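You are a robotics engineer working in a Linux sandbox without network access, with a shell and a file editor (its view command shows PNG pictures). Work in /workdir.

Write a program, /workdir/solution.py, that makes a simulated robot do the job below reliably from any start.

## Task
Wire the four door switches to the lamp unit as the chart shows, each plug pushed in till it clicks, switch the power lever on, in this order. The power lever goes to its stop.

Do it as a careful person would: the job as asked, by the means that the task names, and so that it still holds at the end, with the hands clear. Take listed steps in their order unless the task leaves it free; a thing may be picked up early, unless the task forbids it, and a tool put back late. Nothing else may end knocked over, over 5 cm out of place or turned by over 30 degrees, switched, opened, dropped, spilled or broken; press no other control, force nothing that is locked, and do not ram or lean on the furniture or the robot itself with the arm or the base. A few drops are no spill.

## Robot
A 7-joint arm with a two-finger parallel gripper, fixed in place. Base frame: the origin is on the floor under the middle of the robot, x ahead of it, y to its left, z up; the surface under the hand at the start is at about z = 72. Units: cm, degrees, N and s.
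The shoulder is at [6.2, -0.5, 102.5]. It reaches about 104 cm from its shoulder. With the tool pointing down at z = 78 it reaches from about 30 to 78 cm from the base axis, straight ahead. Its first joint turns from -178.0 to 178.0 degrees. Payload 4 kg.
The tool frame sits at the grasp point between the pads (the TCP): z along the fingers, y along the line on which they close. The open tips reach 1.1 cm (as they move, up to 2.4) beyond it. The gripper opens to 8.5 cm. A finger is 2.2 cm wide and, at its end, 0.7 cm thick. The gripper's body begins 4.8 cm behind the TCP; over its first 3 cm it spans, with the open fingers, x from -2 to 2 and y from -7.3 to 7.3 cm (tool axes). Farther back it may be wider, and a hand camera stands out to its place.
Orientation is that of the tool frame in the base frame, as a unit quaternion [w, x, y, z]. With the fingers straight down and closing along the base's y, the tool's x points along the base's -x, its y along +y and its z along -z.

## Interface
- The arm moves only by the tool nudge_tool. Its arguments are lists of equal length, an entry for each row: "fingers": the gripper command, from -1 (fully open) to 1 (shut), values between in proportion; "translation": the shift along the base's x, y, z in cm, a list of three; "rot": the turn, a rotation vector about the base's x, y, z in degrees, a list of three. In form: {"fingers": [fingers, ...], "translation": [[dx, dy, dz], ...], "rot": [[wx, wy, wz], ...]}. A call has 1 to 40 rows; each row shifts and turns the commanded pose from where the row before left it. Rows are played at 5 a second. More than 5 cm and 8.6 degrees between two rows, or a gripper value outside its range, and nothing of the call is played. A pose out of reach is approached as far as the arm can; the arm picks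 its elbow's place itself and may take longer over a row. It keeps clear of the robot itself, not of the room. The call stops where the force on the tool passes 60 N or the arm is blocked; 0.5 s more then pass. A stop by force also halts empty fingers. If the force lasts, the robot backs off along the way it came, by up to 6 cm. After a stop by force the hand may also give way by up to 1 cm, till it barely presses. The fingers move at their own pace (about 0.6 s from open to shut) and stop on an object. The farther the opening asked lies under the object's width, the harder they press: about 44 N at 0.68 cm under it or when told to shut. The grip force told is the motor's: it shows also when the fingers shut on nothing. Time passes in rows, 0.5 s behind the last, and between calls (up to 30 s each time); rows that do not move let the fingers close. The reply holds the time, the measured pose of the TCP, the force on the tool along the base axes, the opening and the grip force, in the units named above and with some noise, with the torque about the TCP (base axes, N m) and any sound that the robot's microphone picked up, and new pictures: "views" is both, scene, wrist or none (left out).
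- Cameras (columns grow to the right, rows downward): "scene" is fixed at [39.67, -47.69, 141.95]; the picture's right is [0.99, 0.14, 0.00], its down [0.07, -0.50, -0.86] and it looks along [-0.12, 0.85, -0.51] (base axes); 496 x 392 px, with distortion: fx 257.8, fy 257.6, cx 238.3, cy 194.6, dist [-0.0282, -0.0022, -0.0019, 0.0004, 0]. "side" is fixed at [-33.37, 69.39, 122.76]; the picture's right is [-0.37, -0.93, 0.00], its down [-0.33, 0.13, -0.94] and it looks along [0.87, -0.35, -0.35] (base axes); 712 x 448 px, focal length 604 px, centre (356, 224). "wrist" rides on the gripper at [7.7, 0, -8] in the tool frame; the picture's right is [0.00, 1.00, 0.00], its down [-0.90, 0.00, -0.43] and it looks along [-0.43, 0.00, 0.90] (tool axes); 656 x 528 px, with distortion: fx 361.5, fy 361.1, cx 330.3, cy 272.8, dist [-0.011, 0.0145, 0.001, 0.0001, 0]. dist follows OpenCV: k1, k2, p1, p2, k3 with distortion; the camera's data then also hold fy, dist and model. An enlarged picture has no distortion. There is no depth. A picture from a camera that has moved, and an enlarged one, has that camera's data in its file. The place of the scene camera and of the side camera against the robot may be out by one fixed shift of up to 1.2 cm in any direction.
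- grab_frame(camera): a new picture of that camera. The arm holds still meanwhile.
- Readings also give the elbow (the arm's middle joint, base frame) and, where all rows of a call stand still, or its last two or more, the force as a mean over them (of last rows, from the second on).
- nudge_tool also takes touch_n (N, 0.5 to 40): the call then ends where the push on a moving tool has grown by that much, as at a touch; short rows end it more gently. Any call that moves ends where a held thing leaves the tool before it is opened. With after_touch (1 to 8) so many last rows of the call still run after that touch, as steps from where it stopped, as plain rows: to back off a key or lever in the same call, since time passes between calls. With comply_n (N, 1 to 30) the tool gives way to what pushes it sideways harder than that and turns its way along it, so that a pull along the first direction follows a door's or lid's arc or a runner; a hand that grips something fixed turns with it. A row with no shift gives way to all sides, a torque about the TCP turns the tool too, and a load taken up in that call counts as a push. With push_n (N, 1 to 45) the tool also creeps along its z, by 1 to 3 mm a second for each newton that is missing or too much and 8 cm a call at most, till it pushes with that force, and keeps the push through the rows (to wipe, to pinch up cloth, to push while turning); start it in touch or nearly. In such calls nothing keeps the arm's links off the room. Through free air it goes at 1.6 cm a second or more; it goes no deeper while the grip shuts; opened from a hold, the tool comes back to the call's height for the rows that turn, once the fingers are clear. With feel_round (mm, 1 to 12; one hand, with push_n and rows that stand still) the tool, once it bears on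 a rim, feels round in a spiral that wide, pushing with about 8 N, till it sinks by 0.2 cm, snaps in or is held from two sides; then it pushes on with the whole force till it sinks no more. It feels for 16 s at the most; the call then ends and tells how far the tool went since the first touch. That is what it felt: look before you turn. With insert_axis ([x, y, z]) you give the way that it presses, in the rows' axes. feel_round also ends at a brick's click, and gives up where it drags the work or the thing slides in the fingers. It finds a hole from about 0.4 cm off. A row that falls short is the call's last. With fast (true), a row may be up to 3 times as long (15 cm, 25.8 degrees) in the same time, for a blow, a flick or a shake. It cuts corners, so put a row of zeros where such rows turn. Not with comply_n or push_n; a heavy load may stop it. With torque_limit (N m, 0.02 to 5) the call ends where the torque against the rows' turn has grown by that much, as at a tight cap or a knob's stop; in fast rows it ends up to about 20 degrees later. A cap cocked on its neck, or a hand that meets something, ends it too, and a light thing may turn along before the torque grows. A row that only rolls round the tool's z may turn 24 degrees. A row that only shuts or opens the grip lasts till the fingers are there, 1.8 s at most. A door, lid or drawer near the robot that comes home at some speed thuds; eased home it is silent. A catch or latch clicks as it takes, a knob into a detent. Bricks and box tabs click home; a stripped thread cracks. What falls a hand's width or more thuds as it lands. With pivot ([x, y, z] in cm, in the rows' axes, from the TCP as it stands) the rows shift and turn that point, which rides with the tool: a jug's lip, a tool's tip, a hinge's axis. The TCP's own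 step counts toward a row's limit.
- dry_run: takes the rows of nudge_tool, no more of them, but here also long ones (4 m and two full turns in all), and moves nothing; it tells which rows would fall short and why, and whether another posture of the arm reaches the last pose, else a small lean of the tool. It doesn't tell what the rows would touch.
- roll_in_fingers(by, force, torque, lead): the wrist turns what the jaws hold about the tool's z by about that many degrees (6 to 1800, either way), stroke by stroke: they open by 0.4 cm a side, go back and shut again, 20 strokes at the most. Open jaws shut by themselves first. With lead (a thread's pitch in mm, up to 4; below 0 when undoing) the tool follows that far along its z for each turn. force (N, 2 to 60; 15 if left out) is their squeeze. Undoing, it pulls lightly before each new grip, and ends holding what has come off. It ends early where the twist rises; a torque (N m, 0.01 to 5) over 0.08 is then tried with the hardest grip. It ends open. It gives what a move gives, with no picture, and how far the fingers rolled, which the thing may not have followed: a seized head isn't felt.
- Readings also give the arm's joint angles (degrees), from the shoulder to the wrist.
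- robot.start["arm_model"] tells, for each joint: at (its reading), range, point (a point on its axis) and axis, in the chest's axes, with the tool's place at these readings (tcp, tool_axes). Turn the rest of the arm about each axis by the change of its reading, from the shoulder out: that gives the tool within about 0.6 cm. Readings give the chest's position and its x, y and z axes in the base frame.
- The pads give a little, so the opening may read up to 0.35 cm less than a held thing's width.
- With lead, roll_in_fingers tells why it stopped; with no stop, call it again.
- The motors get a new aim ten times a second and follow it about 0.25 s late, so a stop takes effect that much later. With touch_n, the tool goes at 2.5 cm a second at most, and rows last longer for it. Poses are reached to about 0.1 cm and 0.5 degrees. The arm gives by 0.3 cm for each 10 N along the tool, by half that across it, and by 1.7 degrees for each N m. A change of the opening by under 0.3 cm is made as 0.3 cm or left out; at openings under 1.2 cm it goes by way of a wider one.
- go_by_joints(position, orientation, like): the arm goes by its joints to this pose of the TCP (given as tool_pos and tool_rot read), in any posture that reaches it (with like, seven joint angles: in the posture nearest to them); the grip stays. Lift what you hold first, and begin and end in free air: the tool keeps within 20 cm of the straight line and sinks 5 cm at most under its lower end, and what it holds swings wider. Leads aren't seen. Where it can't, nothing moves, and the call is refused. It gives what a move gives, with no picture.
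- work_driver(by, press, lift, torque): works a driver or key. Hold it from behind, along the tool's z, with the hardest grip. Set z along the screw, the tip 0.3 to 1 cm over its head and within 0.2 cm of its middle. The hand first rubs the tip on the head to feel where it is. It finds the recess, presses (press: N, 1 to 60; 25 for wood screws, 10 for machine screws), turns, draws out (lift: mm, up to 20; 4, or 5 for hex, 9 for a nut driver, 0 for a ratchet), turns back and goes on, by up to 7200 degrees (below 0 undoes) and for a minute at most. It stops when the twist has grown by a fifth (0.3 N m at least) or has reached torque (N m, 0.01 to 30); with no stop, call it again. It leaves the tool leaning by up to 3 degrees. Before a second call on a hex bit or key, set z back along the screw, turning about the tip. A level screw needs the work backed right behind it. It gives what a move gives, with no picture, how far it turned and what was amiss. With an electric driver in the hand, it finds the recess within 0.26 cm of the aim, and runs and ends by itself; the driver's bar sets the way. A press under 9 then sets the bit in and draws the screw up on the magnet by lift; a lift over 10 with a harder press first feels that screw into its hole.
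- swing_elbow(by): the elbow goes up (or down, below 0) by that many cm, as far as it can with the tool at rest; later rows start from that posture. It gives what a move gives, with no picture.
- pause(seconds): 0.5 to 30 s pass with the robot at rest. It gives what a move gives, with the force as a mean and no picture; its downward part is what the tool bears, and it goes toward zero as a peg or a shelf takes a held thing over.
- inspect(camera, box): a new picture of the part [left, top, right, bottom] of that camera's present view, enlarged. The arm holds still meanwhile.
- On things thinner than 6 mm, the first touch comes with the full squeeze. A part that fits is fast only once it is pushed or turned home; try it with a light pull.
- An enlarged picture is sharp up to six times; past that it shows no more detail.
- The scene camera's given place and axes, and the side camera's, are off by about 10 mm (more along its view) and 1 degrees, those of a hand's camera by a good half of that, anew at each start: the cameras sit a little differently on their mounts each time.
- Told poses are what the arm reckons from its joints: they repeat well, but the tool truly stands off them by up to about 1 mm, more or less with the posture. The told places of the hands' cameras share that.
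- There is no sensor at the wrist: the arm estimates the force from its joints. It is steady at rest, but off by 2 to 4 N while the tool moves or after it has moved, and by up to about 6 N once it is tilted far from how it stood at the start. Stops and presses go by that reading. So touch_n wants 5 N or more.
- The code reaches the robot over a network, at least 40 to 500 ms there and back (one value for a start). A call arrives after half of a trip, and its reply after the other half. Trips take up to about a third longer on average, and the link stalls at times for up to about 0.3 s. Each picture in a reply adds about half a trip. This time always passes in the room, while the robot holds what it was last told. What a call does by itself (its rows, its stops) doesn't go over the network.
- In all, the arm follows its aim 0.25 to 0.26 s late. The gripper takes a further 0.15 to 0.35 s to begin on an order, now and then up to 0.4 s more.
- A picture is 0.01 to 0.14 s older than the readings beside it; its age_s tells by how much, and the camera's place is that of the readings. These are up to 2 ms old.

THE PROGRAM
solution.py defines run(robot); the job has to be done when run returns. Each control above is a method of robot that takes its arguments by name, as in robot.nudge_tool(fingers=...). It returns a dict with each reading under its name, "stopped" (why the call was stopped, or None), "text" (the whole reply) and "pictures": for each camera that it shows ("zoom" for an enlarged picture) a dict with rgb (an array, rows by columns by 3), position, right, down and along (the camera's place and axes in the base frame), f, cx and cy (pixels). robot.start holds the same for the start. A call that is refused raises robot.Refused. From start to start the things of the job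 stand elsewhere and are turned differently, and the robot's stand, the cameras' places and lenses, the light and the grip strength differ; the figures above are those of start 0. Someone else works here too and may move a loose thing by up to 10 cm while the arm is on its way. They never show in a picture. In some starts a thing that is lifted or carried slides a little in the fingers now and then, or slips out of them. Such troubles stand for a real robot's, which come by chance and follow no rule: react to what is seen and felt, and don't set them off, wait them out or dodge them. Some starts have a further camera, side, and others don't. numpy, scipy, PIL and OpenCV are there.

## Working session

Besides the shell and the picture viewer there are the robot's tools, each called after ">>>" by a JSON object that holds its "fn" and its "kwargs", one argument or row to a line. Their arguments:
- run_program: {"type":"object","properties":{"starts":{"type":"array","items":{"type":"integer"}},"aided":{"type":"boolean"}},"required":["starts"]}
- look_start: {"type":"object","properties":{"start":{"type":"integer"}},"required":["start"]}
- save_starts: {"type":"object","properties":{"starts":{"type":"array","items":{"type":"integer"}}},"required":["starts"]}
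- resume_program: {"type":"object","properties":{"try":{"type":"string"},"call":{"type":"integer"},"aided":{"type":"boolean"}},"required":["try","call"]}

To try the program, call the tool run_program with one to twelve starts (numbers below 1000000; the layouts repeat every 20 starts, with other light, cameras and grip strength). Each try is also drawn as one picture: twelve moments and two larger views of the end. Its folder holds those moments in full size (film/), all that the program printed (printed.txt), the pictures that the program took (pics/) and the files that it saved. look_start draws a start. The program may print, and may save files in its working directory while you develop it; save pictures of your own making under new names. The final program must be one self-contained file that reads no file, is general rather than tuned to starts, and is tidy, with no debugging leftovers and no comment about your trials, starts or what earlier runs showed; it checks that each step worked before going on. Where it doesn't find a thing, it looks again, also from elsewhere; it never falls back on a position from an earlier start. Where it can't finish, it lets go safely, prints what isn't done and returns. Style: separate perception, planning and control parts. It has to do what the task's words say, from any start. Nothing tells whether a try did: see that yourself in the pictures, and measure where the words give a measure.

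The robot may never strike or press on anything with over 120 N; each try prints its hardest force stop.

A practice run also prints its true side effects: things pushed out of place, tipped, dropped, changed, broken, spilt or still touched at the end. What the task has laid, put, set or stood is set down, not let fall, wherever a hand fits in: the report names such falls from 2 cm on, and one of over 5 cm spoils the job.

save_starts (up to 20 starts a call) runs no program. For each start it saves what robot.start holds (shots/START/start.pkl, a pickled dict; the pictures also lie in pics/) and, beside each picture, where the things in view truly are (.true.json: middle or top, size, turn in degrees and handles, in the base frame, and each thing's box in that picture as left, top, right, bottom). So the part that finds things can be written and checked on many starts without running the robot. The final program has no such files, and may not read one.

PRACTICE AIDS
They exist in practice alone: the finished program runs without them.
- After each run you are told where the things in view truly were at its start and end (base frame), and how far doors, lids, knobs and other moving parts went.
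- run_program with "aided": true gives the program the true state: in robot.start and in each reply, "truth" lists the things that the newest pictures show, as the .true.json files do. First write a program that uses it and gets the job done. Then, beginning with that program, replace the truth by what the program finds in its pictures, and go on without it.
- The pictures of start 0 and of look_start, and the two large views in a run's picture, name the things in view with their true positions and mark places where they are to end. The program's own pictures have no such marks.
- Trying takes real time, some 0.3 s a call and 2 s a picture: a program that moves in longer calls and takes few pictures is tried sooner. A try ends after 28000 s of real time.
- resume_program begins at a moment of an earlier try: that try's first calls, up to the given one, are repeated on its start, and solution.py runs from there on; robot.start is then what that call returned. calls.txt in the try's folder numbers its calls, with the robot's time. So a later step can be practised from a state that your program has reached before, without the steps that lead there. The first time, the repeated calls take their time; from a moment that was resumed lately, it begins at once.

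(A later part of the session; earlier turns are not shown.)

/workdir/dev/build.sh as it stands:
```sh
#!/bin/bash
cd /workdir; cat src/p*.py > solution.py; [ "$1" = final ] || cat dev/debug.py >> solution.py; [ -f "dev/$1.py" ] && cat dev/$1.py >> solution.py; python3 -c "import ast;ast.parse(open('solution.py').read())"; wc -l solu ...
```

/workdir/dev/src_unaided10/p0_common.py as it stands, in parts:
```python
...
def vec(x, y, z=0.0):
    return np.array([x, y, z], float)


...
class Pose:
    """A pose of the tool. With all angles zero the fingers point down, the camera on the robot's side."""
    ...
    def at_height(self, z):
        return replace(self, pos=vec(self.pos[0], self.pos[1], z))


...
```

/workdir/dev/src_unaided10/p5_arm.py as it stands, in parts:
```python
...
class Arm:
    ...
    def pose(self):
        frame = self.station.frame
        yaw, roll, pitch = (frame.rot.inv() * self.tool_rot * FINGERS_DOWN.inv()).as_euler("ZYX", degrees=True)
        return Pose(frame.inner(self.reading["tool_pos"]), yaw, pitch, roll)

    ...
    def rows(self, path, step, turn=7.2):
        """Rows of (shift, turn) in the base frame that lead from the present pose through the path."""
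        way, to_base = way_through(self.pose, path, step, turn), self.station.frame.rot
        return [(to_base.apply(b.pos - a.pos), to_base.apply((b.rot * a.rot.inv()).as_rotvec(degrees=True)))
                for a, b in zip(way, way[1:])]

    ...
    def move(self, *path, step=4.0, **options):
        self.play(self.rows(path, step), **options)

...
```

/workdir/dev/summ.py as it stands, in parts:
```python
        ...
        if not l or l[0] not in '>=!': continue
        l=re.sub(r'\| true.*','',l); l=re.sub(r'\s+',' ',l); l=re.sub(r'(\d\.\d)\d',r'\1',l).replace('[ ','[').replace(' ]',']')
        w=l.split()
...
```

>>> {"fn": "run_program", "kwargs": {
  "starts": [210,211,212,213,214,215,216,217,218,219,204,208],
  "aided": true
}}

```text
start 210: the program ran to its end; ended at 794 s after 263 calls; force stops 0; side effects: none; picture: runs/046_start210/film.png
truly, at the start (base frame, cm): green test lead middle [53.9, 24.7, 72.2]; green plug middle [59.3, 34.9, 72.6], turned -31.0 degrees; green plug middle [63.3, 32.5, 72.6], turned -31.0 degrees; red test lead middle [23.3, 33.9, 72.2]; red plug middle [14.2, 41.7, 72.6], turned 39.0 degrees; red plug middle [17.8, 44.5, 72.6], turned 39.0 degrees; white test lead middle [33.1, 22.4, 72.2]; white plug middle [44.9, 23.7, 72.6], turned -95.0 degrees; white plug middle [44.5, 19.1, 72.6], turned -95.0 degrees; yellow test lead middle [22.9, 65.8, 72.2]; yellow plug middle [24.5, 77.2, 72.6], turned -11.0 degrees; yellow plug middle [29.0, 76.3, 72.6], turned -11.0 degrees; power lever middle [43.5, 37.4, 81.1], turned to -22.0 degrees (shut -22.0, open 22.0); scrap tray middle [60.8, 17.0, 74.0], turned -45.0 degrees; brass thumb nut middle [76.2, 4.5, 76.5], turned -45.0 degrees
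truly, at the end (base frame, cm): green test lead middle [25.1, 39.0, 74.0]; green plug middle [22.1, 54.7, 76.2], turned -45.0 degrees; green plug middle [40.5, 36.3, 76.2], turned -45.0 degrees; red test lead middle [30.5, 36.8, 74.4]; red plug middle [46.2, 30.6, 76.2], turned -45.0 degrees; red plug middle [25.0, 51.8, 76.2], turned -45.0 degrees; white test lead middle [31.0, 40.1, 73.4]; white plug middle [37.7, 39.1, 76.2], turned -45.0 degrees; white plug middle [27.8, 49.0, 76.2], turned -45.0 degrees; yellow test lead middle [32.4, 36.9, 75.3]; yellow plug middle [43.3, 33.4, 76.2], turned -45.0 degrees; yellow plug middle [30.6, 46.2, 76.2], turned -45.0 degrees; power lever middle [44.5, 36.4, 81.1], turned to 22.0 degrees (shut -22.0, open 22.0); wiring chart middle [54.0, 66.3, 85.3], turned -47.0 degrees; scrap tray middle [60.8, 17.0, 74.0], turned -45.0 degrees
truly, parts that move: power lever turns from -22 (shut) to 22 (open) degrees: -22 at the start, -22 to 22 on the way, 22 at the end
real 692 cpu 65

start 211: the program ran to its end; ended at 936 s after 351 calls; force stops 0; side effects: none; picture: runs/046_start211/film.png
truly, at the start (base frame, cm): green test lead middle [50.8, 19.8, 72.2]; green plug middle [55.9, 30.5, 72.6], turned -37.0 degrees; green plug middle [59.6, 27.8, 72.6], turned -37.0 degrees; red test lead middle [26.6, 45.1, 72.2]; red plug middle [16.8, 51.4, 72.6], turned 53.0 degrees; red plug middle [19.6, 55.1, 72.6], turned 53.0 degrees; white test lead middle [26.4, 29.5, 72.2]; white plug middle [37.4, 24.9, 72.6], turned -124.0 degrees; white plug middle [34.9, 21.1, 72.6], turned -124.0 degrees; yellow test lead middle [11.4, 54.2, 72.2]; yellow plug middle [18.2, 62.6, 72.6], turned -32.0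 degrees; yellow plug middle [22.1, 60.2, 72.6], turned -32.0 degrees; power lever middle [43.5, 37.4, 81.1], turned to -22.0 degrees (shut -22.0, open 22.0); scrap tray middle [60.8, 17.0, 74.0], turned -45.0 degrees
truly, at the end (base frame, cm): green test lead middle [26.5, 40.0, 74.5]; green plug middle [40.5, 36.3, 76.2], turned -45.0 degrees; green plug middle [22.1, 54.6, 76.2], turned -45.0 degrees; red test lead middle [30.0, 35.7, 74.1]; red plug middle [25.0, 51.8, 76.2], turned -45.0 degrees; red plug middle [46.2, 30.6, 76.2], turned -45.0 degrees; white test lead middle [28.8, 38.0, 73.6]; white plug middle [27.8, 49.0, 76.2], turned -45.0 degrees; white plug middle [37.7, 39.1, 76.2], turned -45.0 degrees; yellow test lead middle [28.5, 33.8, 74.0]; yellow plug middle [30.6, 46.2, 76.2], turned -45.0 degrees; yellow plug middle [43.3, 33.4, 76.2], turned -45.0 degrees; power lever middle [44.5, 36.4, 81.1], turned to 22.0 degrees (shut -22.0, open 22.0); scrap tray middle [60.8, 17.0, 74.0], turned -45.0 degrees; wiring chart middle [56.2, 67.4, 85.3], turned -48.0 degrees
truly, parts that move: power lever turns from -22 (shut) to 22 (open) degrees: -22 at the start, -22 to 22 on the way, 22 at the end
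real 827 cpu 85

start 212: the program ran to its end; ended at 1125 s after 423 calls; force stops 0; side effects: none; picture: runs/046_start212/film.png
truly, at the start (base frame, cm): green test lead middle [61.1, 24.0, 72.2]; green plug middle [65.7, 34.6, 72.6], turned -26.0 degrees; green plug middle [69.8, 32.5, 72.6], turned -26.0 degrees; red test lead middle [33.1, 44.0, 72.2]; red plug middle [21.9, 48.3, 72.6], turned 58.0 degrees; red plug middle [24.4, 52.2, 72.6], turned 58.0 degrees; white test lead middle [43.7, 30.7, 72.2]; white plug middle [52.9, 23.1, 72.6], turned -141.0 degrees; white plug middle [49.3, 20.2, 72.6], turned -141.0 degrees; yellow test lead middle [25.9, 65.0, 72.2]; yellow plug middle [35.9, 72.0, 72.6], turned -73.0 degrees; yellow plug middle [37.2, 67.6, 72.6], turned -74.0 degrees; power lever middle [50.6, 37.4, 81.1], turned to -22.0 degrees (shut -22.0, open 22.0); round mirror knob middle [12.4, 59.8, 72.8], turned -45.0 degrees
truly, at the end (base frame, cm): green test lead middle [37.1, 43.9, 78.0]; green plug middle [47.6, 36.3, 76.2], turned -45.0 degrees; green plug middle [29.2, 54.6, 76.2], turned -44.0 degrees; red test lead middle [37.5, 37.2, 73.5]; red plug middle [32.0, 51.8, 76.2], turned -45.0 degrees; red plug middle [53.2, 30.6, 76.2], turned -45.0 degrees; white test lead middle [36.8, 41.2, 74.2]; white plug middle [44.8, 39.1, 76.2], turned -45.0 degrees; white plug middle [34.8, 49.0, 76.2], turned -46.0 degrees; yellow test lead middle [36.5, 34.4, 74.2]; yellow plug middle [37.7, 46.2, 76.2], turned 135.0 degrees; yellow plug middle [50.4, 33.4, 76.2], turned -45.0 degrees; power lever middle [51.5, 36.4, 81.1], turned to 22.0 degrees (shut -22.0, open 22.0); scrap tray middle [67.9, 17.0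, 74.0], turned -45.0 degrees; wiring chart middle [61.3, 70.4, 85.3], turned -41.0 degrees
truly, parts that move: power lever turns from -22 (shut) to 22 (open) degrees: -22 at the start, -22 to 22 on the way, 22 at the end
real 921 cpu 92

start 213: the program ran to its end; ended at 794 s after 298 calls; force stops 0; side effects: none; picture: runs/046_start213/film.png
truly, at the start (base frame, cm): green test lead middle [69.1, -12.4, 72.2]; green plug middle [81.3, -11.8, 72.6], turned -106.0 degrees; green plug middle [80.0, -16.2, 72.6], turned -106.0 degrees; red test lead middle [57.2, 19.5, 72.3]; red plug middle [53.9, 31.0, 72.6], turned 5.0 degrees; red plug middle [58.5, 31.4, 72.6], turned 5.0 degrees; white test lead middle [57.1, 4.8, 72.2]; white plug middle [56.8, -7.1, 72.6], turned 167.0 degrees; white plug middle [52.3, -6.1, 72.6], turned 167.0 degrees; yellow test lead middle [75.1, 39.2, 72.2]; yellow plug middle [87.2, 40.5, 72.6], turned -103.0 degrees; yellow plug middle [86.2, 36.0, 72.6], turned -103.0 degrees; power lever middle [67.2, 0.7, 81.1], turned to -22.0 degrees (shut -22.0, open 22.0); round mirror knob middle [56.0, 43.5, 72.8], turned -90.0 degrees
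truly, at the end (base frame, cm): green test lead middle [55.2, 14.6, 74.3]; green plug middle [64.3, 28.0, 76.1], turned -90.0 degrees; green plug middle [64.3, 2.0, 76.2], turned -90.0 degrees; red test lead middle [56.6, 9.1, 73.9]; red plug middle [64.3, 24.0, 76.2], turned -90.0 degrees; red plug middle [64.3, -6.0, 76.2], turned -90.0 degrees; white test lead middle [53.4, 12.9, 73.6]; white plug middle [64.3, 20.0, 76.2], turned -90.0 degrees; white plug middle [64.3, 6.0, 76.2], turned -90.0 degrees; yellow test lead middle [53.7, 6.7, 74.0]; yellow plug middle [64.3, 16.0, 76.2], turned -90.0 degrees; yellow plug middle [64.3, -2.0, 76.2], turned -90.0 degrees; power lever middle [67.2, -0.7, 81.1], turned to 22.0 degrees (shut -22.0, open 22.0); scrap tray middle [65.0, -26.0, 74.0], turned -90.0 degrees; wiring chart middle [101.3, 13.4, 85.3], turned -94.0 degrees
truly, parts that move: power lever turns from -22 (shut) to 22 (open) degrees: -22 at the start, -22 to 22 on the way, 22 at the end
real 734 cpu 91

start 214: the program ran to its end; ended at 746 s after 261 calls; force stops 0; side effects: none; picture: runs/046_start214/film.png
truly, at the start (base frame, cm): green test lead middle [61.4, 26.8, 73.3]; green plug middle [67.3, 34.2, 72.6], turned -50.0 degrees; green plug middle [70.3, 30.7, 72.6], turned -50.0 degrees; red test lead middle [24.3, 43.6, 72.2]; red plug middle [16.7, 52.8, 72.6], turned 28.0 degrees; red plug middle [20.7, 55.0, 72.6], turned 28.0 degrees; white test lead middle [49.8, 30.9, 72.2]; white plug middle [58.7, 23.0, 72.6], turned -143.0 degrees; white plug middle [55.0, 20.2, 72.6], turned -143.0 degrees; yellow test lead middle [31.7, 66.3, 72.3]; yellow plug middle [41.5, 71.9, 72.6], turned -61.0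 degrees; yellow plug middle [43.8, 67.9, 72.6], turned -61.0 degrees; power lever middle [54.1, 40.9, 81.1], turned to -22.0 degrees (shut -22.0, open 22.0)
truly, at the end (base frame, cm): green test lead middle [38.1, 45.1, 74.7]; green plug middle [51.1, 39.8, 76.2], turned -45.0 degrees; green plug middle [32.7, 58.2, 76.2], turned -45.0 degrees; red test lead middle [40.7, 39.4, 73.9]; red plug middle [35.6, 55.4, 76.2], turned -45.0 degrees; red plug middle [56.8, 34.1, 76.2], turned -45.0 degrees; white test lead middle [41.6, 43.9, 73.5]; white plug middle [48.3, 42.6, 76.2], turned -45.0 degrees; white plug middle [38.4, 52.5, 76.2], turned -45.0 degrees; yellow test lead middle [39.0, 38.2, 73.8]; yellow plug middle [41.2, 49.7, 76.2], turned -45.0 degrees; yellow plug middle [53.9, 37.0, 76.2], turned -45.0 degrees; power lever middle [55.1, 40.0, 81.1], turned to 22.0 degrees (shut -22.0, open 22.0); scrap tray middle [71.4, 20.5, 74.0], turned -45.0 degrees; wiring chart middle [71.1, 68.7, 85.3], turned -34.0 degrees
truly, parts that move: power lever turns from -22 (shut) to 22 (open) degrees: -22 at the start, -22 to 22 on the way, 22 at the end
real 663 cpu 67

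start 215: the program ran to its end; ended at 828 s after 289 calls; force stops 0; side effects: none; picture: runs/046_start215/film.png
truly, at the start (base frame, cm): green test lead middle [65.8, 35.8, 72.3]; green plug middle [65.5, 47.4, 72.6], turned -43.0 degrees; green plug middle [68.9, 44.3, 72.6], turned -43.0 degrees; red test lead middle [30.8, 39.6, 72.3]; red plug middle [22.1, 47.7, 72.6], turned 36.0 degrees; red plug middle [25.8, 50.5, 72.6], turned 37.0 degrees; white test lead middle [39.1, 36.4, 72.3]; white plug middle [51.0, 37.1, 72.6], turned -98.0 degrees; white plug middle [50.4, 32.5, 72.6], turned -98.0 degrees; yellow test lead middle [34.9, 70.1, 72.2]; yellow plug middle [42.5, 79.2, 72.6], turned -51.0 degrees; yellow plug middle [45.4, 75.7, 72.6], turned -51.0 degrees; power lever middle [54.1, 40.9, 81.1], turned to -22.0 degrees (shut -22.0, open 22.0)
truly, at the end (base frame, cm): green test lead middle [36.9, 42.2, 74.7]; green plug middle [32.8, 58.2, 76.2], turned -45.0 degrees; green plug middle [51.1, 39.8, 76.2], turned -45.0 degrees; red test lead middle [41.4, 40.6, 74.7]; red plug middle [35.6, 55.3, 76.2], turned 135.0 degrees; red plug middle [56.8, 34.1, 76.2], turned 135.0 degrees; white test lead middle [38.9, 44.6, 74.1]; white plug middle [48.3, 42.6, 76.2], turned -45.0 degrees; white plug middle [38.4, 52.5, 76.2], turned -45.0 degrees; yellow test lead middle [39.9, 36.1, 73.9]; yellow plug middle [41.2, 49.7, 76.2], turned -45.0 degrees; yellow plug middle [54.0, 37.0, 76.2], turned -45.0 degrees; power lever middle [55.1, 40.0, 81.1], turned to 22.0 degrees (shut -22.0, open 22.0); scrap tray middle [71.4, 20.5, 74.0], turned -45.0 degrees; wiring chart middle [76.2, 62.6, 85.3], turned -37.0 degrees
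truly, parts that move: power lever turns from -22 (shut) to 22 (open) degrees: -22 at the start, -22 to 22 on the way, 22 at the end
real 729 cpu 72

start 216: the program ran to its end; ended at 856 s after 281 calls; force stops 0; side effects: none; picture: runs/046_start216/film.png
truly, at the start (base frame, cm): green test lead middle [51.7, 17.7, 72.2]; green plug middle [58.0, 27.8, 72.6], turned -43.0 degrees; green plug middle [61.3, 24.6, 72.6], turned -43.0 degrees; red test lead middle [31.4, 40.1, 72.2]; red plug middle [20.8, 44.7, 72.6], turned 63.0 degrees; red plug middle [22.9, 48.8, 72.6], turned 63.0 degrees; white test lead middle [29.5, 26.5, 72.2]; white plug middle [41.1, 23.6, 72.6], turned -115.0 degrees; white plug middle [39.1, 19.4, 72.6], turned -115.0 degrees; yellow test lead middle [25.4, 68.9, 72.2]; yellow plug middle [34.0, 77.6, 72.6], turned -76.0 degrees; yellow plug middle [35.1, 73.2, 72.6], turned -76.0 degrees; power lever middle [47.0, 33.8, 81.1], turned to -22.0 degrees (shut -22.0, open 22.0)
truly, at the end (base frame, cm): green test lead middle [28.6, 35.4, 73.9]; green plug middle [25.7, 51.1, 76.2], turned -45.0 degrees; green plug middle [44.1, 32.7, 76.2], turned -45.0 degrees; red test lead middle [34.0, 33.3, 73.6]; red plug middle [28.5, 48.3, 76.2], turned -45.0 degrees; red plug middle [49.7, 27.1, 76.2], turned -45.0 degrees; white test lead middle [34.4, 37.6, 74.6]; white plug middle [41.2, 35.6, 76.2], turned -45.0 degrees; white plug middle [31.3, 45.5, 76.2], turned -45.0 degrees; yellow test lead middle [34.7, 27.9, 73.8]; yellow plug middle [34.2, 42.6, 76.2], turned -45.0 degrees; yellow plug middle [46.9, 29.9, 76.2], turned -45.0 degrees; power lever middle [48.0, 32.9, 81.1], turned to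 22.0 degrees (shut -22.0, open 22.0); wiring chart middle [68.5, 56.8, 85.3], turned -32.0 degrees; scrap tray middle [64.3, 13.4, 74.0], turned -45.0 degrees
truly, parts that move: power lever turns from -22 (shut) to 22 (open) degrees: -22 at the start, -22 to 22 on the way, 22 at the end
real 774 cpu 68

start 217: the program ran to its end; ended at 733 s after 260 calls; force stops 0; side effects: none; picture: runs/046_start217/film.png
truly, at the start (base frame, cm): green test lead middle [67.1, 36.6, 72.2]; green plug middle [68.8, 48.6, 72.6], turned -26.0 degrees; green plug middle [72.9, 46.6, 72.6], turned -26.0 degrees; red test lead middle [33.4, 50.0, 72.2]; red plug middle [21.5, 50.4, 72.6], turned 77.0 degrees; red plug middle [22.5, 54.9, 72.6], turned 77.0 degrees; white test lead middle [45.1, 34.8, 72.2]; white plug middle [55.2, 28.5, 72.6], turned -133.0 degrees; white plug middle [52.1, 25.2, 72.6], turned -133.0 degrees; yellow test lead middle [34.3, 66.2, 72.3]; yellow plug middle [40.0, 71.7, 72.6], turned -9.0 degrees; yellow plug middle [44.5, 71.0, 72.6], turned -9.0 degrees; power lever middle [54.1, 40.9, 81.1], turned to -22.0 degrees (shut -22.0, open 22.0); round mirror knob middle [15.9, 63.3, 72.8], turned -45.0 degrees
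truly, at the end (base frame, cm): green test lead middle [35.8, 42.3, 74.2]; green plug middle [32.7, 58.2, 76.2], turned -45.0 degrees; green plug middle [51.1, 39.8, 76.2], turned -45.0 degrees; red test lead middle [40.7, 39.4, 73.9]; red plug middle [35.6, 55.4, 76.2], turned -45.0 degrees; red plug middle [56.8, 34.1, 76.2], turned -45.0 degrees; white test lead middle [41.6, 43.7, 73.6]; white plug middle [48.3, 42.6, 76.2], turned -45.0 degrees; white plug middle [38.4, 52.5, 76.2], turned -45.0 degrees; yellow test lead middle [39.2, 40.0, 74.1]; yellow plug middle [41.2, 49.7, 76.2], turned -45.0 degrees; yellow plug middle [54.0, 37.0, 76.2], turned -45.0 degrees; power lever middle [55.1, 40.0, 81.1], turned to 22.0 degrees (shut -22.0, open 22.0); scrap tray middle [71.4, 20.5, 74.0], turned -45.0 degrees; wiring chart middle [62.3, 78.0, 85.3], turned -37.0 degrees
truly, parts that move: power lever turns from -22 (shut) to 22 (open) degrees: -22 at the start, -22 to 22 on the way, 22 at the end
real 627 cpu 58

start 218: the program ran to its end; ended at 809 s after 311 calls; force stops 0; side effects: none; picture: runs/046_start218/film.png
truly, at the start (base frame, cm): green test lead middle [58.3, 31.4, 72.2]; green plug middle [68.3, 37.9, 72.6], turned -68.0 degrees; green plug middle [70.0, 33.7, 72.6], turned -68.0 degrees; red test lead middle [29.3, 44.4, 72.2]; red plug middle [17.4, 45.3, 72.6], turned 75.0 degrees; red plug middle [18.6, 49.7, 72.6], turned 75.0 degrees; white test lead middle [28.1, 37.4, 72.2]; white plug middle [40.0, 36.8, 72.6], turned -104.0 degrees; white plug middle [38.9, 32.4, 72.6], turned -104.0 degrees; yellow test lead middle [31.3, 67.2, 72.3]; yellow plug middle [38.9, 68.5, 72.6], turned -44.0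 degrees; yellow plug middle [42.2, 65.3, 72.6], turned -44.0 degrees; power lever middle [47.0, 40.9, 81.1], turned to -22.0 degrees (shut -22.0, open 22.0)
truly, at the end (base frame, cm): green test lead middle [30.2, 43.3, 74.6]; green plug middle [44.1, 39.8, 76.2], turned -45.0 degrees; green plug middle [25.7, 58.2, 76.2], turned -45.0 degrees; red test lead middle [33.7, 39.4, 73.9]; red plug middle [28.5, 55.4, 76.2], turned -45.0 degrees; red plug middle [49.7, 34.1, 76.2], turned -45.0 degrees; white test lead middle [34.6, 43.4, 73.7]; white plug middle [41.2, 42.6, 76.2], turned -45.0 degrees; white plug middle [31.3, 52.5, 76.2], turned -45.0 degrees; yellow test lead middle [34.9, 42.1, 75.3]; yellow plug middle [46.9, 37.0, 76.2], turned -45.0 degrees; yellow plug middle [34.2, 49.7, 76.2], turned -45.0 degrees; power lever middle [48.0, 40.0, 81.1], turned to 22.0 degrees (shut -22.0, open 22.0); scrap tray middle [64.4, 20.5, 74.0], turned -45.0 degrees; wiring chart middle [58.6, 72.7, 85.3], turned -39.0 degrees
truly, parts that move: power lever turns from -22 (shut) to 22 (open) degrees: -22 at the start, -22 to 22 on the way, 22 at the end
real 746 cpu 87

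start 219: the program ran to its end; ended at 755 s after 259 calls; force stops 0; side effects: none; picture: runs/046_start219/film.png
truly, at the start (base frame, cm): green test lead middle [45.6, 30.1, 72.2]; green plug middle [54.5, 38.0, 72.6], turned -59.0 degrees; green plug middle [56.9, 34.1, 72.6], turned -59.0 degrees; red test lead middle [25.3, 40.2, 72.3]; red plug middle [13.9, 43.8, 72.6], turned 61.0 degrees; red plug middle [16.1, 47.8, 72.6], turned 60.0 degrees; white test lead middle [34.1, 35.8, 72.3]; white plug middle [40.8, 25.9, 72.7], turned -157.0 degrees; white plug middle [36.4, 24.1, 72.6], turned -158.0 degrees; yellow test lead middle [12.8, 65.2, 72.2]; yellow plug middle [19.0, 75.4, 72.6], turned -42.0 degrees; yellow plug middle [22.4, 72.3, 72.6], turned -42.0 degrees; power lever middle [40.0, 40.9, 81.1], turned to -22.0 degrees (shut -22.0, open 22.0); scrap tray middle [57.3, 20.5, 74.0], turned -45.0 degrees
truly, at the end (base frame, cm): green test lead middle [21.5, 42.5, 74.1]; green plug middle [18.6, 58.2, 76.2], turned -45.0 degrees; green plug middle [37.0, 39.8, 76.2], turned -45.0 degrees; red test lead middle [28.1, 40.4, 73.8]; red plug middle [42.6, 34.1, 76.2], turned -45.0 degrees; red plug middle [21.4, 55.4, 76.2], turned -45.0 degrees; white test lead middle [27.7, 43.4, 73.5]; white plug middle [34.2, 42.6, 76.2], turned -45.0 degrees; white plug middle [24.3, 52.5, 76.2], turned -45.0 degrees; yellow test lead middle [25.8, 36.1, 73.8]; yellow plug middle [27.1, 49.7, 76.2], turned -45.0 degrees; yellow plug middle [39.8, 37.0, 76.2], turned -45.0 degrees; power lever middle [40.9, 40.0, 81.1], turned to 22.0 degrees (shut -22.0, open 22.0); wiring chart middle [53.2, 67.1, 85.3], turned -42.0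 degrees; scrap tray middle [57.3, 20.5, 74.0], turned -45.0 degrees
truly, parts that move: power lever turns from -22 (shut) to 22 (open) degrees: -22 at the start, -22 to 22 on the way, 22 at the end
real 679 cpu 64

start 204: the program ran to its end; ended at 864 s after 314 calls; force stops 0; side effects: none; picture: runs/046_start204/film.png
truly, at the start (base frame, cm): green test lead middle [45.4, 29.0, 72.2]; green plug middle [53.6, 38.0, 72.6], turned -62.0 degrees; green plug middle [55.8, 34.0, 72.6], turned -62.0 degrees; red test lead middle [29.9, 51.4, 72.2]; red plug middle [20.2, 56.6, 72.6], turned 67.0 degrees; red plug middle [22.0, 60.8, 72.6], turned 67.0 degrees; white test lead middle [30.3, 39.1, 72.2]; white plug middle [39.2, 31.2, 72.6], turned -143.0 degrees; white plug middle [35.6, 28.4, 72.6], turned -143.0 degrees; yellow test lead middle [16.8, 67.6, 72.2]; yellow plug middle [22.6, 78.1, 72.6], turned -40.0 degrees; yellow plug middle [26.1, 75.1, 72.6], turned -40.0 degrees; power lever middle [43.5, 44.5, 81.1], turned to -22.0 degrees (shut -22.0, open 22.0); scrap tray middle [60.8, 24.0, 74.0], turned -45.0 degrees
truly, at the end (base frame, cm): green test lead middle [25.1, 45.8, 74.4]; green plug middle [22.1, 61.7, 76.2], turned -45.0 degrees; green plug middle [40.5, 43.3, 76.2], turned -45.0 degrees; red test lead middle [30.4, 44.4, 74.8]; red plug middle [46.2, 37.7, 76.2], turned -45.0 degrees; red plug middle [25.0, 58.9, 76.2], turned -45.0 degrees; white test lead middle [25.5, 43.2, 73.4]; white plug middle [27.8, 56.1, 76.2], turned -45.0 degrees; white plug middle [37.7, 46.2, 76.2], turned -45.0 degrees; yellow test lead middle [29.4, 39.4, 74.0]; yellow plug middle [30.6, 53.2, 76.2], turned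 -45.0 degrees; yellow plug middle [43.3, 40.5, 76.2], turned -45.0 degrees; power lever middle [44.5, 43.5, 81.1], turned to 22.0 degrees (shut -22.0, open 22.0); scrap tray middle [60.8, 24.0, 74.0], turned -45.0 degrees; wiring chart middle [52.5, 77.2, 85.3], turned -41.0 degrees
truly, parts that move: power lever turns from -22 (shut) to 22 (open) degrees: -22 at the start, -22 to 22 on the way, 22 at the end
real 739 cpu 78

start 208: the program ran to its end; ended at 870 s after 286 calls; force stops 0; side effects: none; picture: runs/046_start208/film.png
truly, at the start (base frame, cm): green test lead middle [55.8, -15.4, 72.2]; green plug middle [67.5, -13.0, 72.6], turned -90.0 degrees; green plug middle [67.5, -17.6, 72.6], turned -90.0 degrees; red test lead middle [54.1, 15.4, 72.2]; red plug middle [45.6, 23.8, 72.6], turned 34.0 degrees; red plug middle [49.4, 26.4, 72.6], turned 34.0 degrees; white test lead middle [54.9, 8.8, 72.4]; white plug middle [51.5, -2.8, 72.6], turned 148.0 degrees; white plug middle [47.6, -0.4, 72.6], turned 148.0 degrees; yellow test lead middle [58.1, 37.2, 72.2]; yellow plug middle [69.8, 39.2, 72.6], turned -91.0 degrees; yellow plug middle [69.7, 34.6, 72.6], turned -92.0 degrees; power lever middle [62.2, 0.7, 81.1], turned to -22.0 degrees (shut -22.0, open 22.0)
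truly, at the end (base frame, cm): green test lead middle [50.2, 14.7, 74.4]; green plug middle [59.3, 28.0, 76.2], turned -90.0 degrees; green plug middle [59.3, 2.0, 76.2], turned -90.0 degrees; red test lead middle [53.0, 8.8, 74.5]; red plug middle [59.3, -6.0, 76.2], turned -90.0 degrees; red plug middle [59.3, 24.0, 76.2], turned -90.0 degrees; white test lead middle [48.5, 12.9, 73.5]; white plug middle [59.3, 20.0, 76.2], turned -90.0 degrees; white plug middle [59.3, 6.0, 76.2], turned -90.0 degrees; yellow test lead middle [48.7, 7.1, 74.1]; yellow plug middle [59.3, 16.0, 76.2], turned -90.0 degrees; yellow plug middle [59.3, -2.0, 76.2], turned -90.0 degrees; power lever middle [62.2, -0.7, 81.1], turned to 22.0 degrees (shut -22.0, open 22.0); wiring chart middle [89.6, 2.2, 85.3], turned -89.0 degrees; scrap tray middle [60.0, -26.0, 74.0], turned -90.0 degrees
truly, parts that move: power lever turns from -22 (shut) to 22 (open) degrees: -22 at the start, -22 to 22 on the way, 22 at the end
real 755 cpu 68
```

```bash
cd /workdir; for d in runs/046_*; do echo -n "$(basename $d) snaps=$(grep -c "snap" $d/log.txt) pops=$(grep -c "pop" $d/log.txt) thud=$(grep -c thud $d/log.txt) left=$(grep -c 'left the' $d/log.txt); "; done; echo; python3 dev/summ.py 046_start211 046_start212 2>&1 | sed 's/\[(\[[^L]*m[01]\.[0-9])\]//; s/! DRY [^ ]*/DRY/g; s/ J@[0-9]*//g' | cut -c1-200; grep "seated_depth" runs/046_start212/log.txt | cut -c1-120 | tail -9
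```

```text
046_start204 snaps=8 pops=0 thud=0 left=0; 046_start208 snaps=8 pops=0 thud=0 left=0; 046_start210 snaps=8 pops=0 thud=0 left=0; 046_start211 snaps=9 pops=1 thud=0 left=0; 046_start212 snaps=11 pops=3 thud=2 left=1; 046_start213 snaps=8 pops=0 thud=0 left=0; 046_start214 snaps=8 pops=0 thud=0 left=0; 046_start215 snaps=8 pops=0 thud=0 left=0; 046_start216 snaps=9 pops=1 thud=0 left=0; 046_start217 snaps=8 pops=0 thud=0 left=0; 046_start218 snaps=8 pops=0 thud=0 left=0; 046_start219 snaps=8 pops=0 thud=0 left=0; 
##### 046_start211
 plan_grasp:NO@33 plan_grasp:NO@33 plan_grasp:NO@33 move_aside@33 lay_aside@39 put_down@40
46 t119  plan_grasp:NO@46 plan_grasp:NO@46 red Drag([-21.1 -2.8 0.] y-116 by [3.0 -8.4 0.])
   x 2
75 t182  move_aside@75 lay_aside@81 put_down@82
88 t215 
90 t220  plan_grasp:NO@90 DRY L([11.0 -11.] t0) white INdoor2 OK
114 t314  plan_grasp:NO@114 start_over@114 L([-35. -11.] t0) POP@123
135 t420  white INdoor2 OK
153 t464  L([7.0 -11.] t0) red INdoor1 OK
175 t552  red INlamp3 OK
193 t594  plan_grasp:NO@193 L([13.0 -11.] t0) yellow INdoor3 OK
219 t714  yellow INlamp2 OK
237 t757  roll8 roll-14 L([-33. -11.] t0) green INlamp1 probes2 OK
261 t870  green INdoor0 heldp4.5r-2 OK check_sockets@281
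##### 046_start212
 roll-8
41 t122  L([10.9 -11.] t0) white INdoor2 OK
61 t212  white INlamp0 OK
77 t253  roll-8 L([6.9 -11.] t0) red INdoor1 OK
98 t355  red INlamp3 OK
116 t398  roll-14 L([12.9 -11.] t0) yellow INdoor3 OK
140 t510  yellow INlamp2 OK
157 t551  roll8 DRY L([-33. -11.] t0) green INlamp1 BLOCK@170 carry:NO@171 lay_aside@171 BLOCK@172 BLOCK@173 carry:NO@173 put_down@173 BLOCK@174 BLOCK@175 THUD@176 BLOCK@177 plug_in:NO@177
182 t638  L([-33. -11.] t0) green INlamp1 between_fingers@187 LEFT@192 THUD@193 carry:NO@193 lay_aside@193 put_down@193 plug_in:NO@195
197 t667  L([-25. -11.] t0) green INlamp1 between_fingers@199 POP@203 plug_in:NO@205 check_sockets@213
215 t699  L([4.9 -11.] t-50) green INdoor0 OK
249 t836 [] start_over@249 L([-35. -13.] t-50) POP@255
267 t920  green INdoor0 OK check_sockets@287
289 t971  plan_grasp:NO@289 start_over@289 L([-31. -11.] t0) POP@295
307 t1060  yellow INdoor3 OK check_sockets@325
= seated_depth [-0.02, 0.96] | true g[-2.08 -1.38  4.04] 0/89h1.4 g[-28.1   -1.4    4.04] 0/90h1.4
= seated_depth [0.01, 0.97] | true w[-6.04 -1.38  4.04] 0/90h1.4 w[-20.12  -1.46   4.04] -1/92h1.4
= seated_depth [0.05, 0.96] | true r[-24.07  -1.47   4.04] 0/90h1.4 r[ 5.91 -1.44  4.04] 0/90h1.4
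= seated_depth [0.01, 0.98] | true g[-2.08 -1.38  4.04] 0/89h1.4 g[-28.02  -1.47   4.04] 1/90h1.4
= seated_depth [0.09, 0.96] | true y[-16.08  -0.19   4.04] -180/89h1.4 y[ 1.95 -1.45  4.04] 0/90h1.4
= seated_depth [0.01, 0.95] | true w[-6.04 -1.38  4.04] 0/90h1.4 w[-20.12  -1.46   4.04] -1/92h1.4
= seated_depth [-0.02, 0.97] | true r[-24.07  -1.47   4.04] 0/90h1.4 r[ 5.91 -1.44  4.04] 0/90h1.4
= seated_depth [-0.06, 0.96] | true g[-2.08 -1.38  4.04] 0/89h1.4 g[-28.02  -1.47   4.04] 1/90h1.4
= seated_depth [0.01, 0.95] | true y[-16.08  -0.19   4.04] -180/89h1.4 y[ 1.95 -1.45  4.04] 0/90h1.4
```

View /workdir/runs/046_start212/film.png

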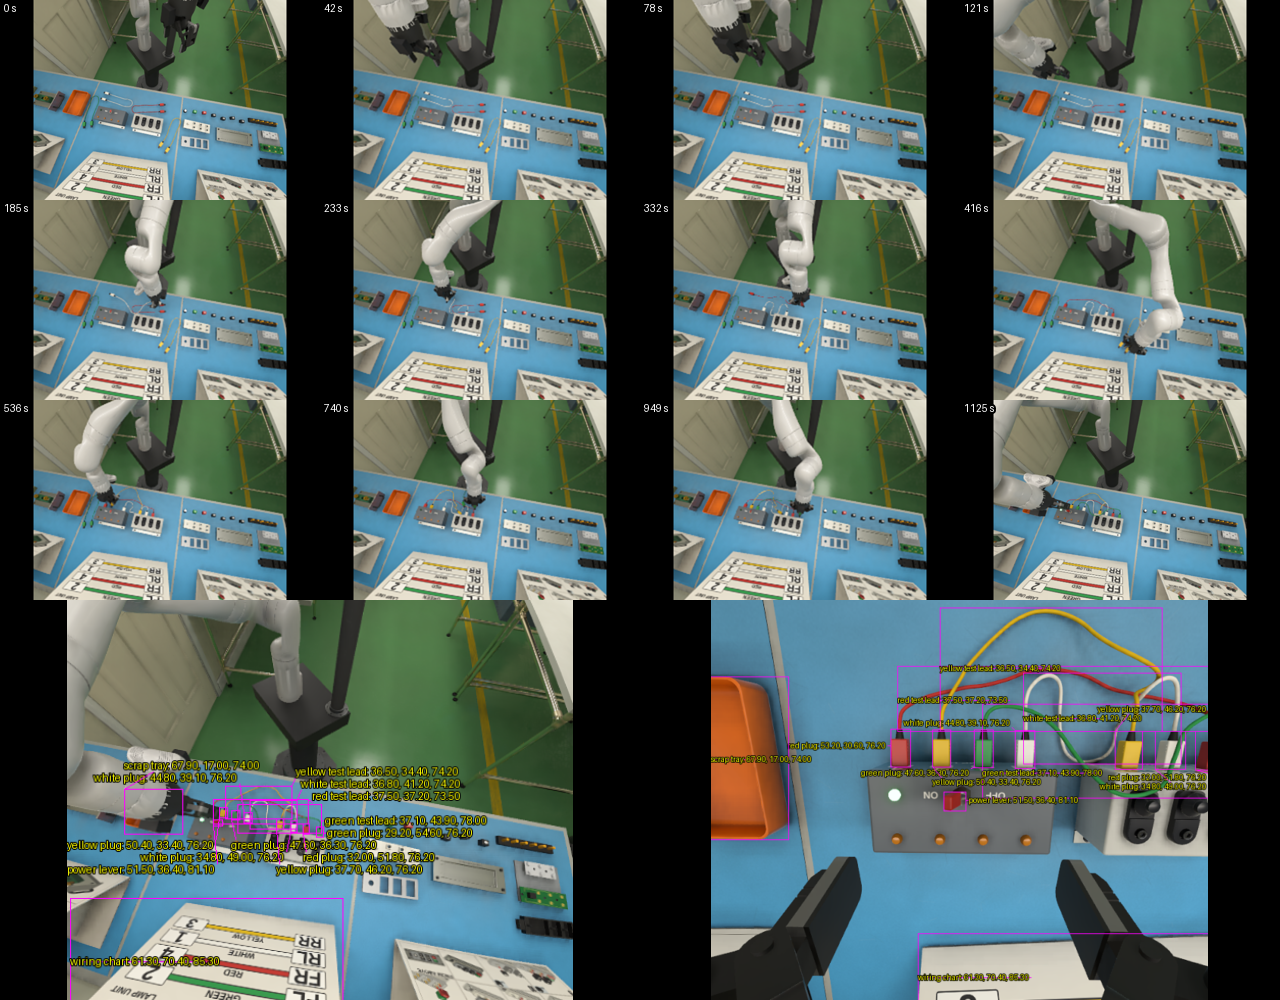

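```bash
cd /workdir; sed -n "/^ \+157 /,/^ \+178 /p" runs/046_start212/log.txt | sed 's/  */ /g; s/| true.*//' | grep -v "^= plan_grasp\|^= seated" | cut -c1-220; grep -l "blocked" runs/0[34]*/log.txt
```

```text
 157 t551.1 nudge1 [12.4 4.13 22.58] y0 p0.1 r-0 F[ 0 -1 -1] w8.52 g0 q47 54 54 51 139 -89 37 {'views': 'wrist'} 
= search [Plug([12.29 10.26 0.65] y20 p0.0 r0 m0.93), Plug([16.64 11.76 0.65] y16 p0.0 r0 m0.90)] 
! DRY row_10,_11,_12,_13,_14,_15,_16,_17_(row_10:_the_arm_
 158 t554.9 nudge1 [12.4 4.13 22.58] y0 p0.1 r-0 F[ 0 -1 -1] w8.52 g0 q47 54 54 51 139 -89 37 
 159 t557.0 nudge7 [ -5.7 -10.64 36.05] y-0 p0.1 r-0 F[ 1 0 -2] w8.52 g0 q84 28 66 78 155 -90 23 
 160 t558.6 go_by0 [ -5.78 -10.61 36. ] y-0 p-0.1 r0 F[ 1 0 -2] w8.52 g0 q76 23 48 77 163 -87 16 
= choose_layout Layout([-33. -11.] t0) 
> plug_in green Plug([16.64 11.76 0.65] y16 p0.0 r0 m0.90) Grasp(Pose([16.86 10.98 2.71] y16 p10 r0) o3.0) [lamp, 1] 
 161 t560.2 nudge1 [ -5.79 -10.61 36. ] y-0 p-0.1 r0 F[ 1 0 -2] w8.52 g0 q76 23 48 77 163 -87 16 
 162 t561.0 nudge1 [ -5.81 -10.52 36. ] y0 p-0.1 r0 F[ 2 0 -2] w8.52 g0 q76 23 48 77 163 -87 16 
 REFUSED go_by_joints it found no way there; nothing moved
 REFUSED go_by_joints it found no way there; nothing moved
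 REFUSED go_by_joints it found no way there; nothing moved
 163 t564.3 nudge11 [16.94 10.87 14.94] y16 p10.1 r-0 F[-1 0 -3] w2.96 g0 q35 59 34 47 143 -73 52 
 164 t565.1 nudge1 [16.92 10.85 14.95] y16 p10.1 r-0 F[-1 0 -3] w2.96 g0 q35 59 34 47 143 -73 52 {'views': 'wrist'} 
= refine_plug Plug([16.57 11.8 0.65] y18 p0.0 r0 m0.98) 
= between_fingers False 
 165 t567.0 nudge3 [16.76 11.07 8.75] y19 p10.0 r0 F[ 1 0 -1] w2.96 g0 q34 64 32 50 142 -68 57 
 166 t569.4 nudge5 [16.83 11.03 4.28] y19 p10.0 r0 F[0 1 0] w2.96 g0 q34 67 31 51 140 -63 58 {'touch_n': 12} 
 167 t571.3 nudge7 [16.84 11.05 2.75] y19 p10.0 r-0 F[1 2 2] w2.96 g0 q35 68 31 52 140 -61 59 {'touch_n': 7} 
= lower_onto 0.04 
 168 t572.9 nudge3 [16.83 11.06 2.77] y19 p10.0 r-0 F[1 2 2] w1.6 g44 q35 68 31 52 140 -61 59 
= pick Hold([-0.41 0. 2.22] p10.0 r-0) 
> carry [Pose([16.8 11.05 10.12] y19 p10 r0), Pose([16.76 10.94 13.08] y19 p12 r-2), Pose([15.34 12.16 21.74] y19 p15 r-4), Pose([13.88 13.19 30.28] y19 p22 r-9)]
 169 t601.7 nudge40 [-3.64 6.29 56.04] y-19 p36.6 r7 F[ 1 1 -1] w1.6 g44 q74 23 54 52 157 -76 -7 {'touch_n': 14} 
 170 t614.3 nudge40 [-26.8 -11.49 56.51] y-85 p2.1 r22 F[ 1 0 -2] w1.6 g44 q106 17 48 49 173 -98 -104 {'touch_n': 14} ["stopped in row 17: the arm was blocked (arm near the robot's"]
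 171 t618.5 nudge10 [-19.75 -5.84 56.42] y-64 p14.5 r23 F[0 0 0] w1.6 g44 q103 19 60 52 169 -90 -74 {'touch_n': 14} 
= carry False 
> lay_aside green Hold([-0.41 0. 2.22] p10.0 r-0) green 4.00
> carry [Pose([-18.28 -8.55 10.12] y-64 p10 r0), Pose([-20.35 -7.7 10.12] y-64 p10 r0), Pose([-22.4 -6.9 10.12] y-59 p10 r0), Pose([-24.68 -6.94 10.12] y-56 p10 r0)]
 172 t619.4 nudge38 [-19.71 -5.83 56.26] y-65 p14.5 r23 F[ 0 0 -2] w1.6 g44 q103 19 60 53 169 -90 -74 {'touch_n': 14} ["stopped in row 1: the arm was blocked (arm near the robot's "]
 173 t620.1 nudge40 [-19.71 -5.83 56.25] y-65 p14.5 r23 F[ 0 0 -2] w1.6 g43 q103 19 60 53 169 -90 -74 {'touch_n': 14} ["stopped in row 1: the arm was blocked (arm near the robot's "]
= carry False 
> put_down green Hold([-0.41 0. 2.22] p10.0 r-0)
 174 t620.8 nudge40 [-19.71 -5.83 56.25] y-65 p14.5 r23 F[ 0 0 -2] w1.6 g44 q103 19 60 53 169 -90 -74 {'touch_n': 12} ["stopped in row 1: the arm was blocked (arm near the robot's "]
 175 t627.5 nudge40 [-19.68 -5.78 47.39] y-65 p13.7 r20 F[ 1 -1 -1] w1.6 g44 q105 18 56 69 173 -78 -76 {'touch_n': 7} ["stopped in row 31: the arm was blocked (arm near the robot's"]
 176 t629.1 nudge3 [-19.68 -5.78 47.39] y-65 p13.7 r20 F[ 1 -1 -1] w2.96 g0 q105 18 56 69 173 -78 -76 ['heard: thud']
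 177 t629.8 nudge17 [-19.67 -5.78 47.41] y-65 p13.7 r20 F[ 1 -1 0] w2.96 g0 q105 18 56 69 173 -78 -76 ["stopped in row 1: the arm was blocked (arm near the robot's "]
= put_down None 
= lay_aside None 
= plug_in False 
 178 t630.9 nudge1 [-19.68 -5.78 47.39] y-65 p13.7 r20 F[ 1 -1 0] w2.96 g0 q105 18 56 69 173 -78 -76 
runs/037_start62/log.txt
runs/037_start78/log.txt
runs/046_start212/log.txt
```

```bash
cd /workdir; grep -h "blocked" runs/037_start62/log.txt runs/037_start78/log.txt | sed 's/  */ /g' | cut -c1-200 | head -5; grep -v dry_run runs/046_start212/calls.txt | sed -n '168,176p'; grep -h "^! DRY" runs/04[016]*/log.txt | sed 's/.*(//' | sort | uniq -c | sort -rn | head -5
```

```text
 91 t259.3 nudge31 [-20.36 -4.14 5.54] y-1 p-1.9 r1 F[ 0 -2 2] w0.92 g0 q76 59 46 76 136 -64 19 {'touch_n': 38} ['stopped in row 31: the arm was blocked (hand on something ou']
 103 t287.4 nudge31 [-20.31 -4.13 5.66] y-2 p-1.9 r1 F[ 2 -3 3] w0.57 g1 q76 59 46 76 135 -65 19 {'touch_n': 38} ['stopped in row 31: the arm was blocked; the commanded pose i']
 115 t315.1 nudge31 [-20.05 -4.19 5.65] y-1 p-1.8 r1 F[ 1 -3 1] w0.92 g0 q76 59 46 77 136 -64 20 {'touch_n': 38} ['stopped in row 31: the arm was blocked (hand on something ou']
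 230 t687.2 nudge31 [-20.17 -4.12 5.68] y-1 p-1.8 r1 F[ 0 -1 0] w0.92 g0 q76 59 46 76 136 -64 20 {'touch_n': 38} ['stopped in row 31: the arm was blocked (hand on something ou']
 631 t1900.2 nudge31 [-24.29 -4.1 5.58] y-1 p-1.7 r0 F[ 0 -2 1] w0.92 g0 q79 60 45 74 137 -65 14 {'touch_n': 38} ['stopped in row 31: the arm was blocked (hand on something ou']
211 572.9 s nudge_tool
212 601.7 s nudge_tool
213 614.3 s nudge_tool
214 618.5 s nudge_tool
215 619.4 s nudge_tool
216 620.1 s nudge_tool
217 620.8 s nudge_tool
218 627.5 s nudge_tool
219 629.1 s nudge_tool
     10 1_is_at_t
      8 1_is_at_the_should
      3 row_10:_the_arm_would_meet_the_robot's_b
      2 row_10:_the_arm_would_meet_the_robot's_body;
      1 row_7:_the_arm_would_meet_the_robot's_b
```

View /workdir/runs/046_start212/pics/000_scene.png

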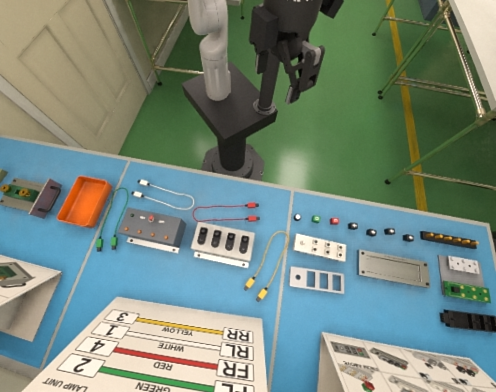

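```bash
cd /workdir; echo '{"run":"046_start212","n":164}' > dev/var.json; cat > dev/exp.py <<'E'
def show(tag):
    r=arm.reading; print(tag,np.round(arm.pose.pos),np.round(r['joint angles']),r['elbow'],[l[:130] for l in r['text'].split('\n') if not l.startswith(_KNOWN)])
show('start'); print(robot.start['chest position'], robot.start['chest axes'])
goal=Pose(vec(-26.8,-11.49,56.5),-85,2,22); end=Pose(vec(-30.4,-11.3,56.4),-90,2,22)
def dry(path,step,turn):
    sh,tu=np.transpose(arm.rows(path,step,turn),(1,0,2)).tolist()
    print('dry',len(sh),robot.dry_run(fingers=[1]*len(sh),translation=sh,rot=tu)['text'][:330])
dry([goal,end],99,90); dry([goal,end],2,7)
arm.move(goal,end,step=2.0,touch_n=14); show('moved')
for by in (-6,-6):
    try: arm.reading=robot.swing_elbow(by=by); show('swing')
    except robot.Refused as e: print('refused',e)
arm.move(end,step=2.0,touch_n=14); show('moved')
arm.move(end.at_height(30),step=2.0,touch_n=14); show('moved')
E
dev/build.sh e3
```

```text
2173 solution.py
```

>>> {"fn": "resume_program", "kwargs": {
  "try": "046_start212",
  "call": 212
}}

```text
start 212: the program ran to its end; ended at 618 s after 8 calls; force stops 0; side effects: green lead b is still touched; picture: runs/047_start212/film.png
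truly, at the start (base frame, cm): green test lead middle [61.1, 24.0, 72.2]; green plug middle [65.7, 34.6, 72.6], turned -26.0 degrees; green plug middle [69.8, 32.5, 72.6], turned -26.0 degrees; red test lead middle [33.1, 44.0, 72.2]; red plug middle [21.9, 48.3, 72.6], turned 58.0 degrees; red plug middle [24.4, 52.2, 72.6], turned 58.0 degrees; white test lead middle [43.7, 30.7, 72.2]; white plug middle [52.9, 23.1, 72.6], turned -141.0 degrees; white plug middle [49.3, 20.2, 72.6], turned -141.0 degrees; yellow test lead middle [25.9, 65.0, 72.2]; yellow plug middle [35.9, 72.0, 72.6], turned -73.0 degrees; yellow plug middle [37.2, 67.6, 72.6], turned -74.0 degrees; power lever middle [50.6, 37.4, 81.1], turned to -22.0 degrees (shut -22.0, open 22.0); round mirror knob middle [12.4, 59.8, 72.8], turned -45.0 degrees
truly, at the end (base frame, cm): green test lead middle [19.1, 50.1, 108.7]; green plug middle [19.2, 51.2, 88.0], turned 56.0 degrees; green plug middle [23.7, 46.4, 125.0], turned -130.0 degrees; red test lead middle [37.5, 37.1, 73.6]; red plug middle [32.0, 51.8, 76.2], turned -45.0 degrees; red plug middle [53.2, 30.6, 76.2], turned -45.0 degrees; white test lead middle [38.1, 41.5, 74.8]; white plug middle [44.8, 39.1, 76.2], turned -45.0 degrees; white plug middle [34.8, 49.0, 76.2], turned -45.0 degrees; yellow test lead middle [36.7, 32.1, 73.8]; yellow plug middle [37.5, 46.0, 76.2], turned -46.0 degrees; yellow plug middle [50.4, 33.4, 76.2], turned -45.0 degrees; power lever middle [50.6, 37.4, 81.1], turned to -22.0 degrees (shut -22.0, open 22.0)
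truly, parts that move: power lever turns from -22 (shut) to 22 (open) degrees: -22 at the start, -22 to -22 on the way, -22 at the end
start [-4.  6. 56.] [ 74.  23.  53.  52. 157. -76.  -7.] [11.6, 16.1, 140.9] []
[-0.0, -0.02, 102.48] [[1.0, 0.0, 0.0], [0.0, 1.0, 0.0], [0.0, 0.0, 1.0]]
dry 2 would fall short: row 2 (row 2: the arm would meet the robot's body; short by 3.3 cm and 5.0 degrees; another posture of the arm reaches the last pose)
dry 17 would fall short: row 16, 17 (row 16: the arm would meet the robot's body; short by 1.8 cm and 3.0 degrees; another posture of the arm reaches the last pose)
moved [-27. -12.  57.] [ 105.   17.   47.   49.  174.  -98. -104.] [3.42, 12.71, 142.49] ["out of reach, approached as far as the arm can: row 16 (row 16: the arm would meet the robot's body; short by 1.8 cm and 3.0 degre"]
swing [-27. -12.  57.] [ 105.   17.   47.   49.  174.  -98. -104.] [3.42, 12.71, 142.49] ['out of reach, approached as far as the arm can: row 1']
swing [-27. -12.  57.] [ 105.   17.   47.   49.  174.  -98. -104.] [3.42, 12.71, 142.49] ['out of reach, approached as far as the arm can: row 1']
moved [-27. -12.  57.] [ 105.   17.   47.   49.  174.  -98. -104.] [3.41, 12.8, 142.5] ["out of reach, approached as far as the arm can: row 1 (row 1: the arm would meet the robot's body; short by 1.7 cm and 2.0 degrees"]
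moved [-27. -12.  55.] [ 106.   17.   47.   52.  175.  -95. -105.] [3.11, 12.18, 142.6] ["out of reach, approached as far as the arm can: row 1 (row 1: the arm would meet the robot's body; short by 0.6 cm and 0.0 degrees"]
real 17 cpu 1
```

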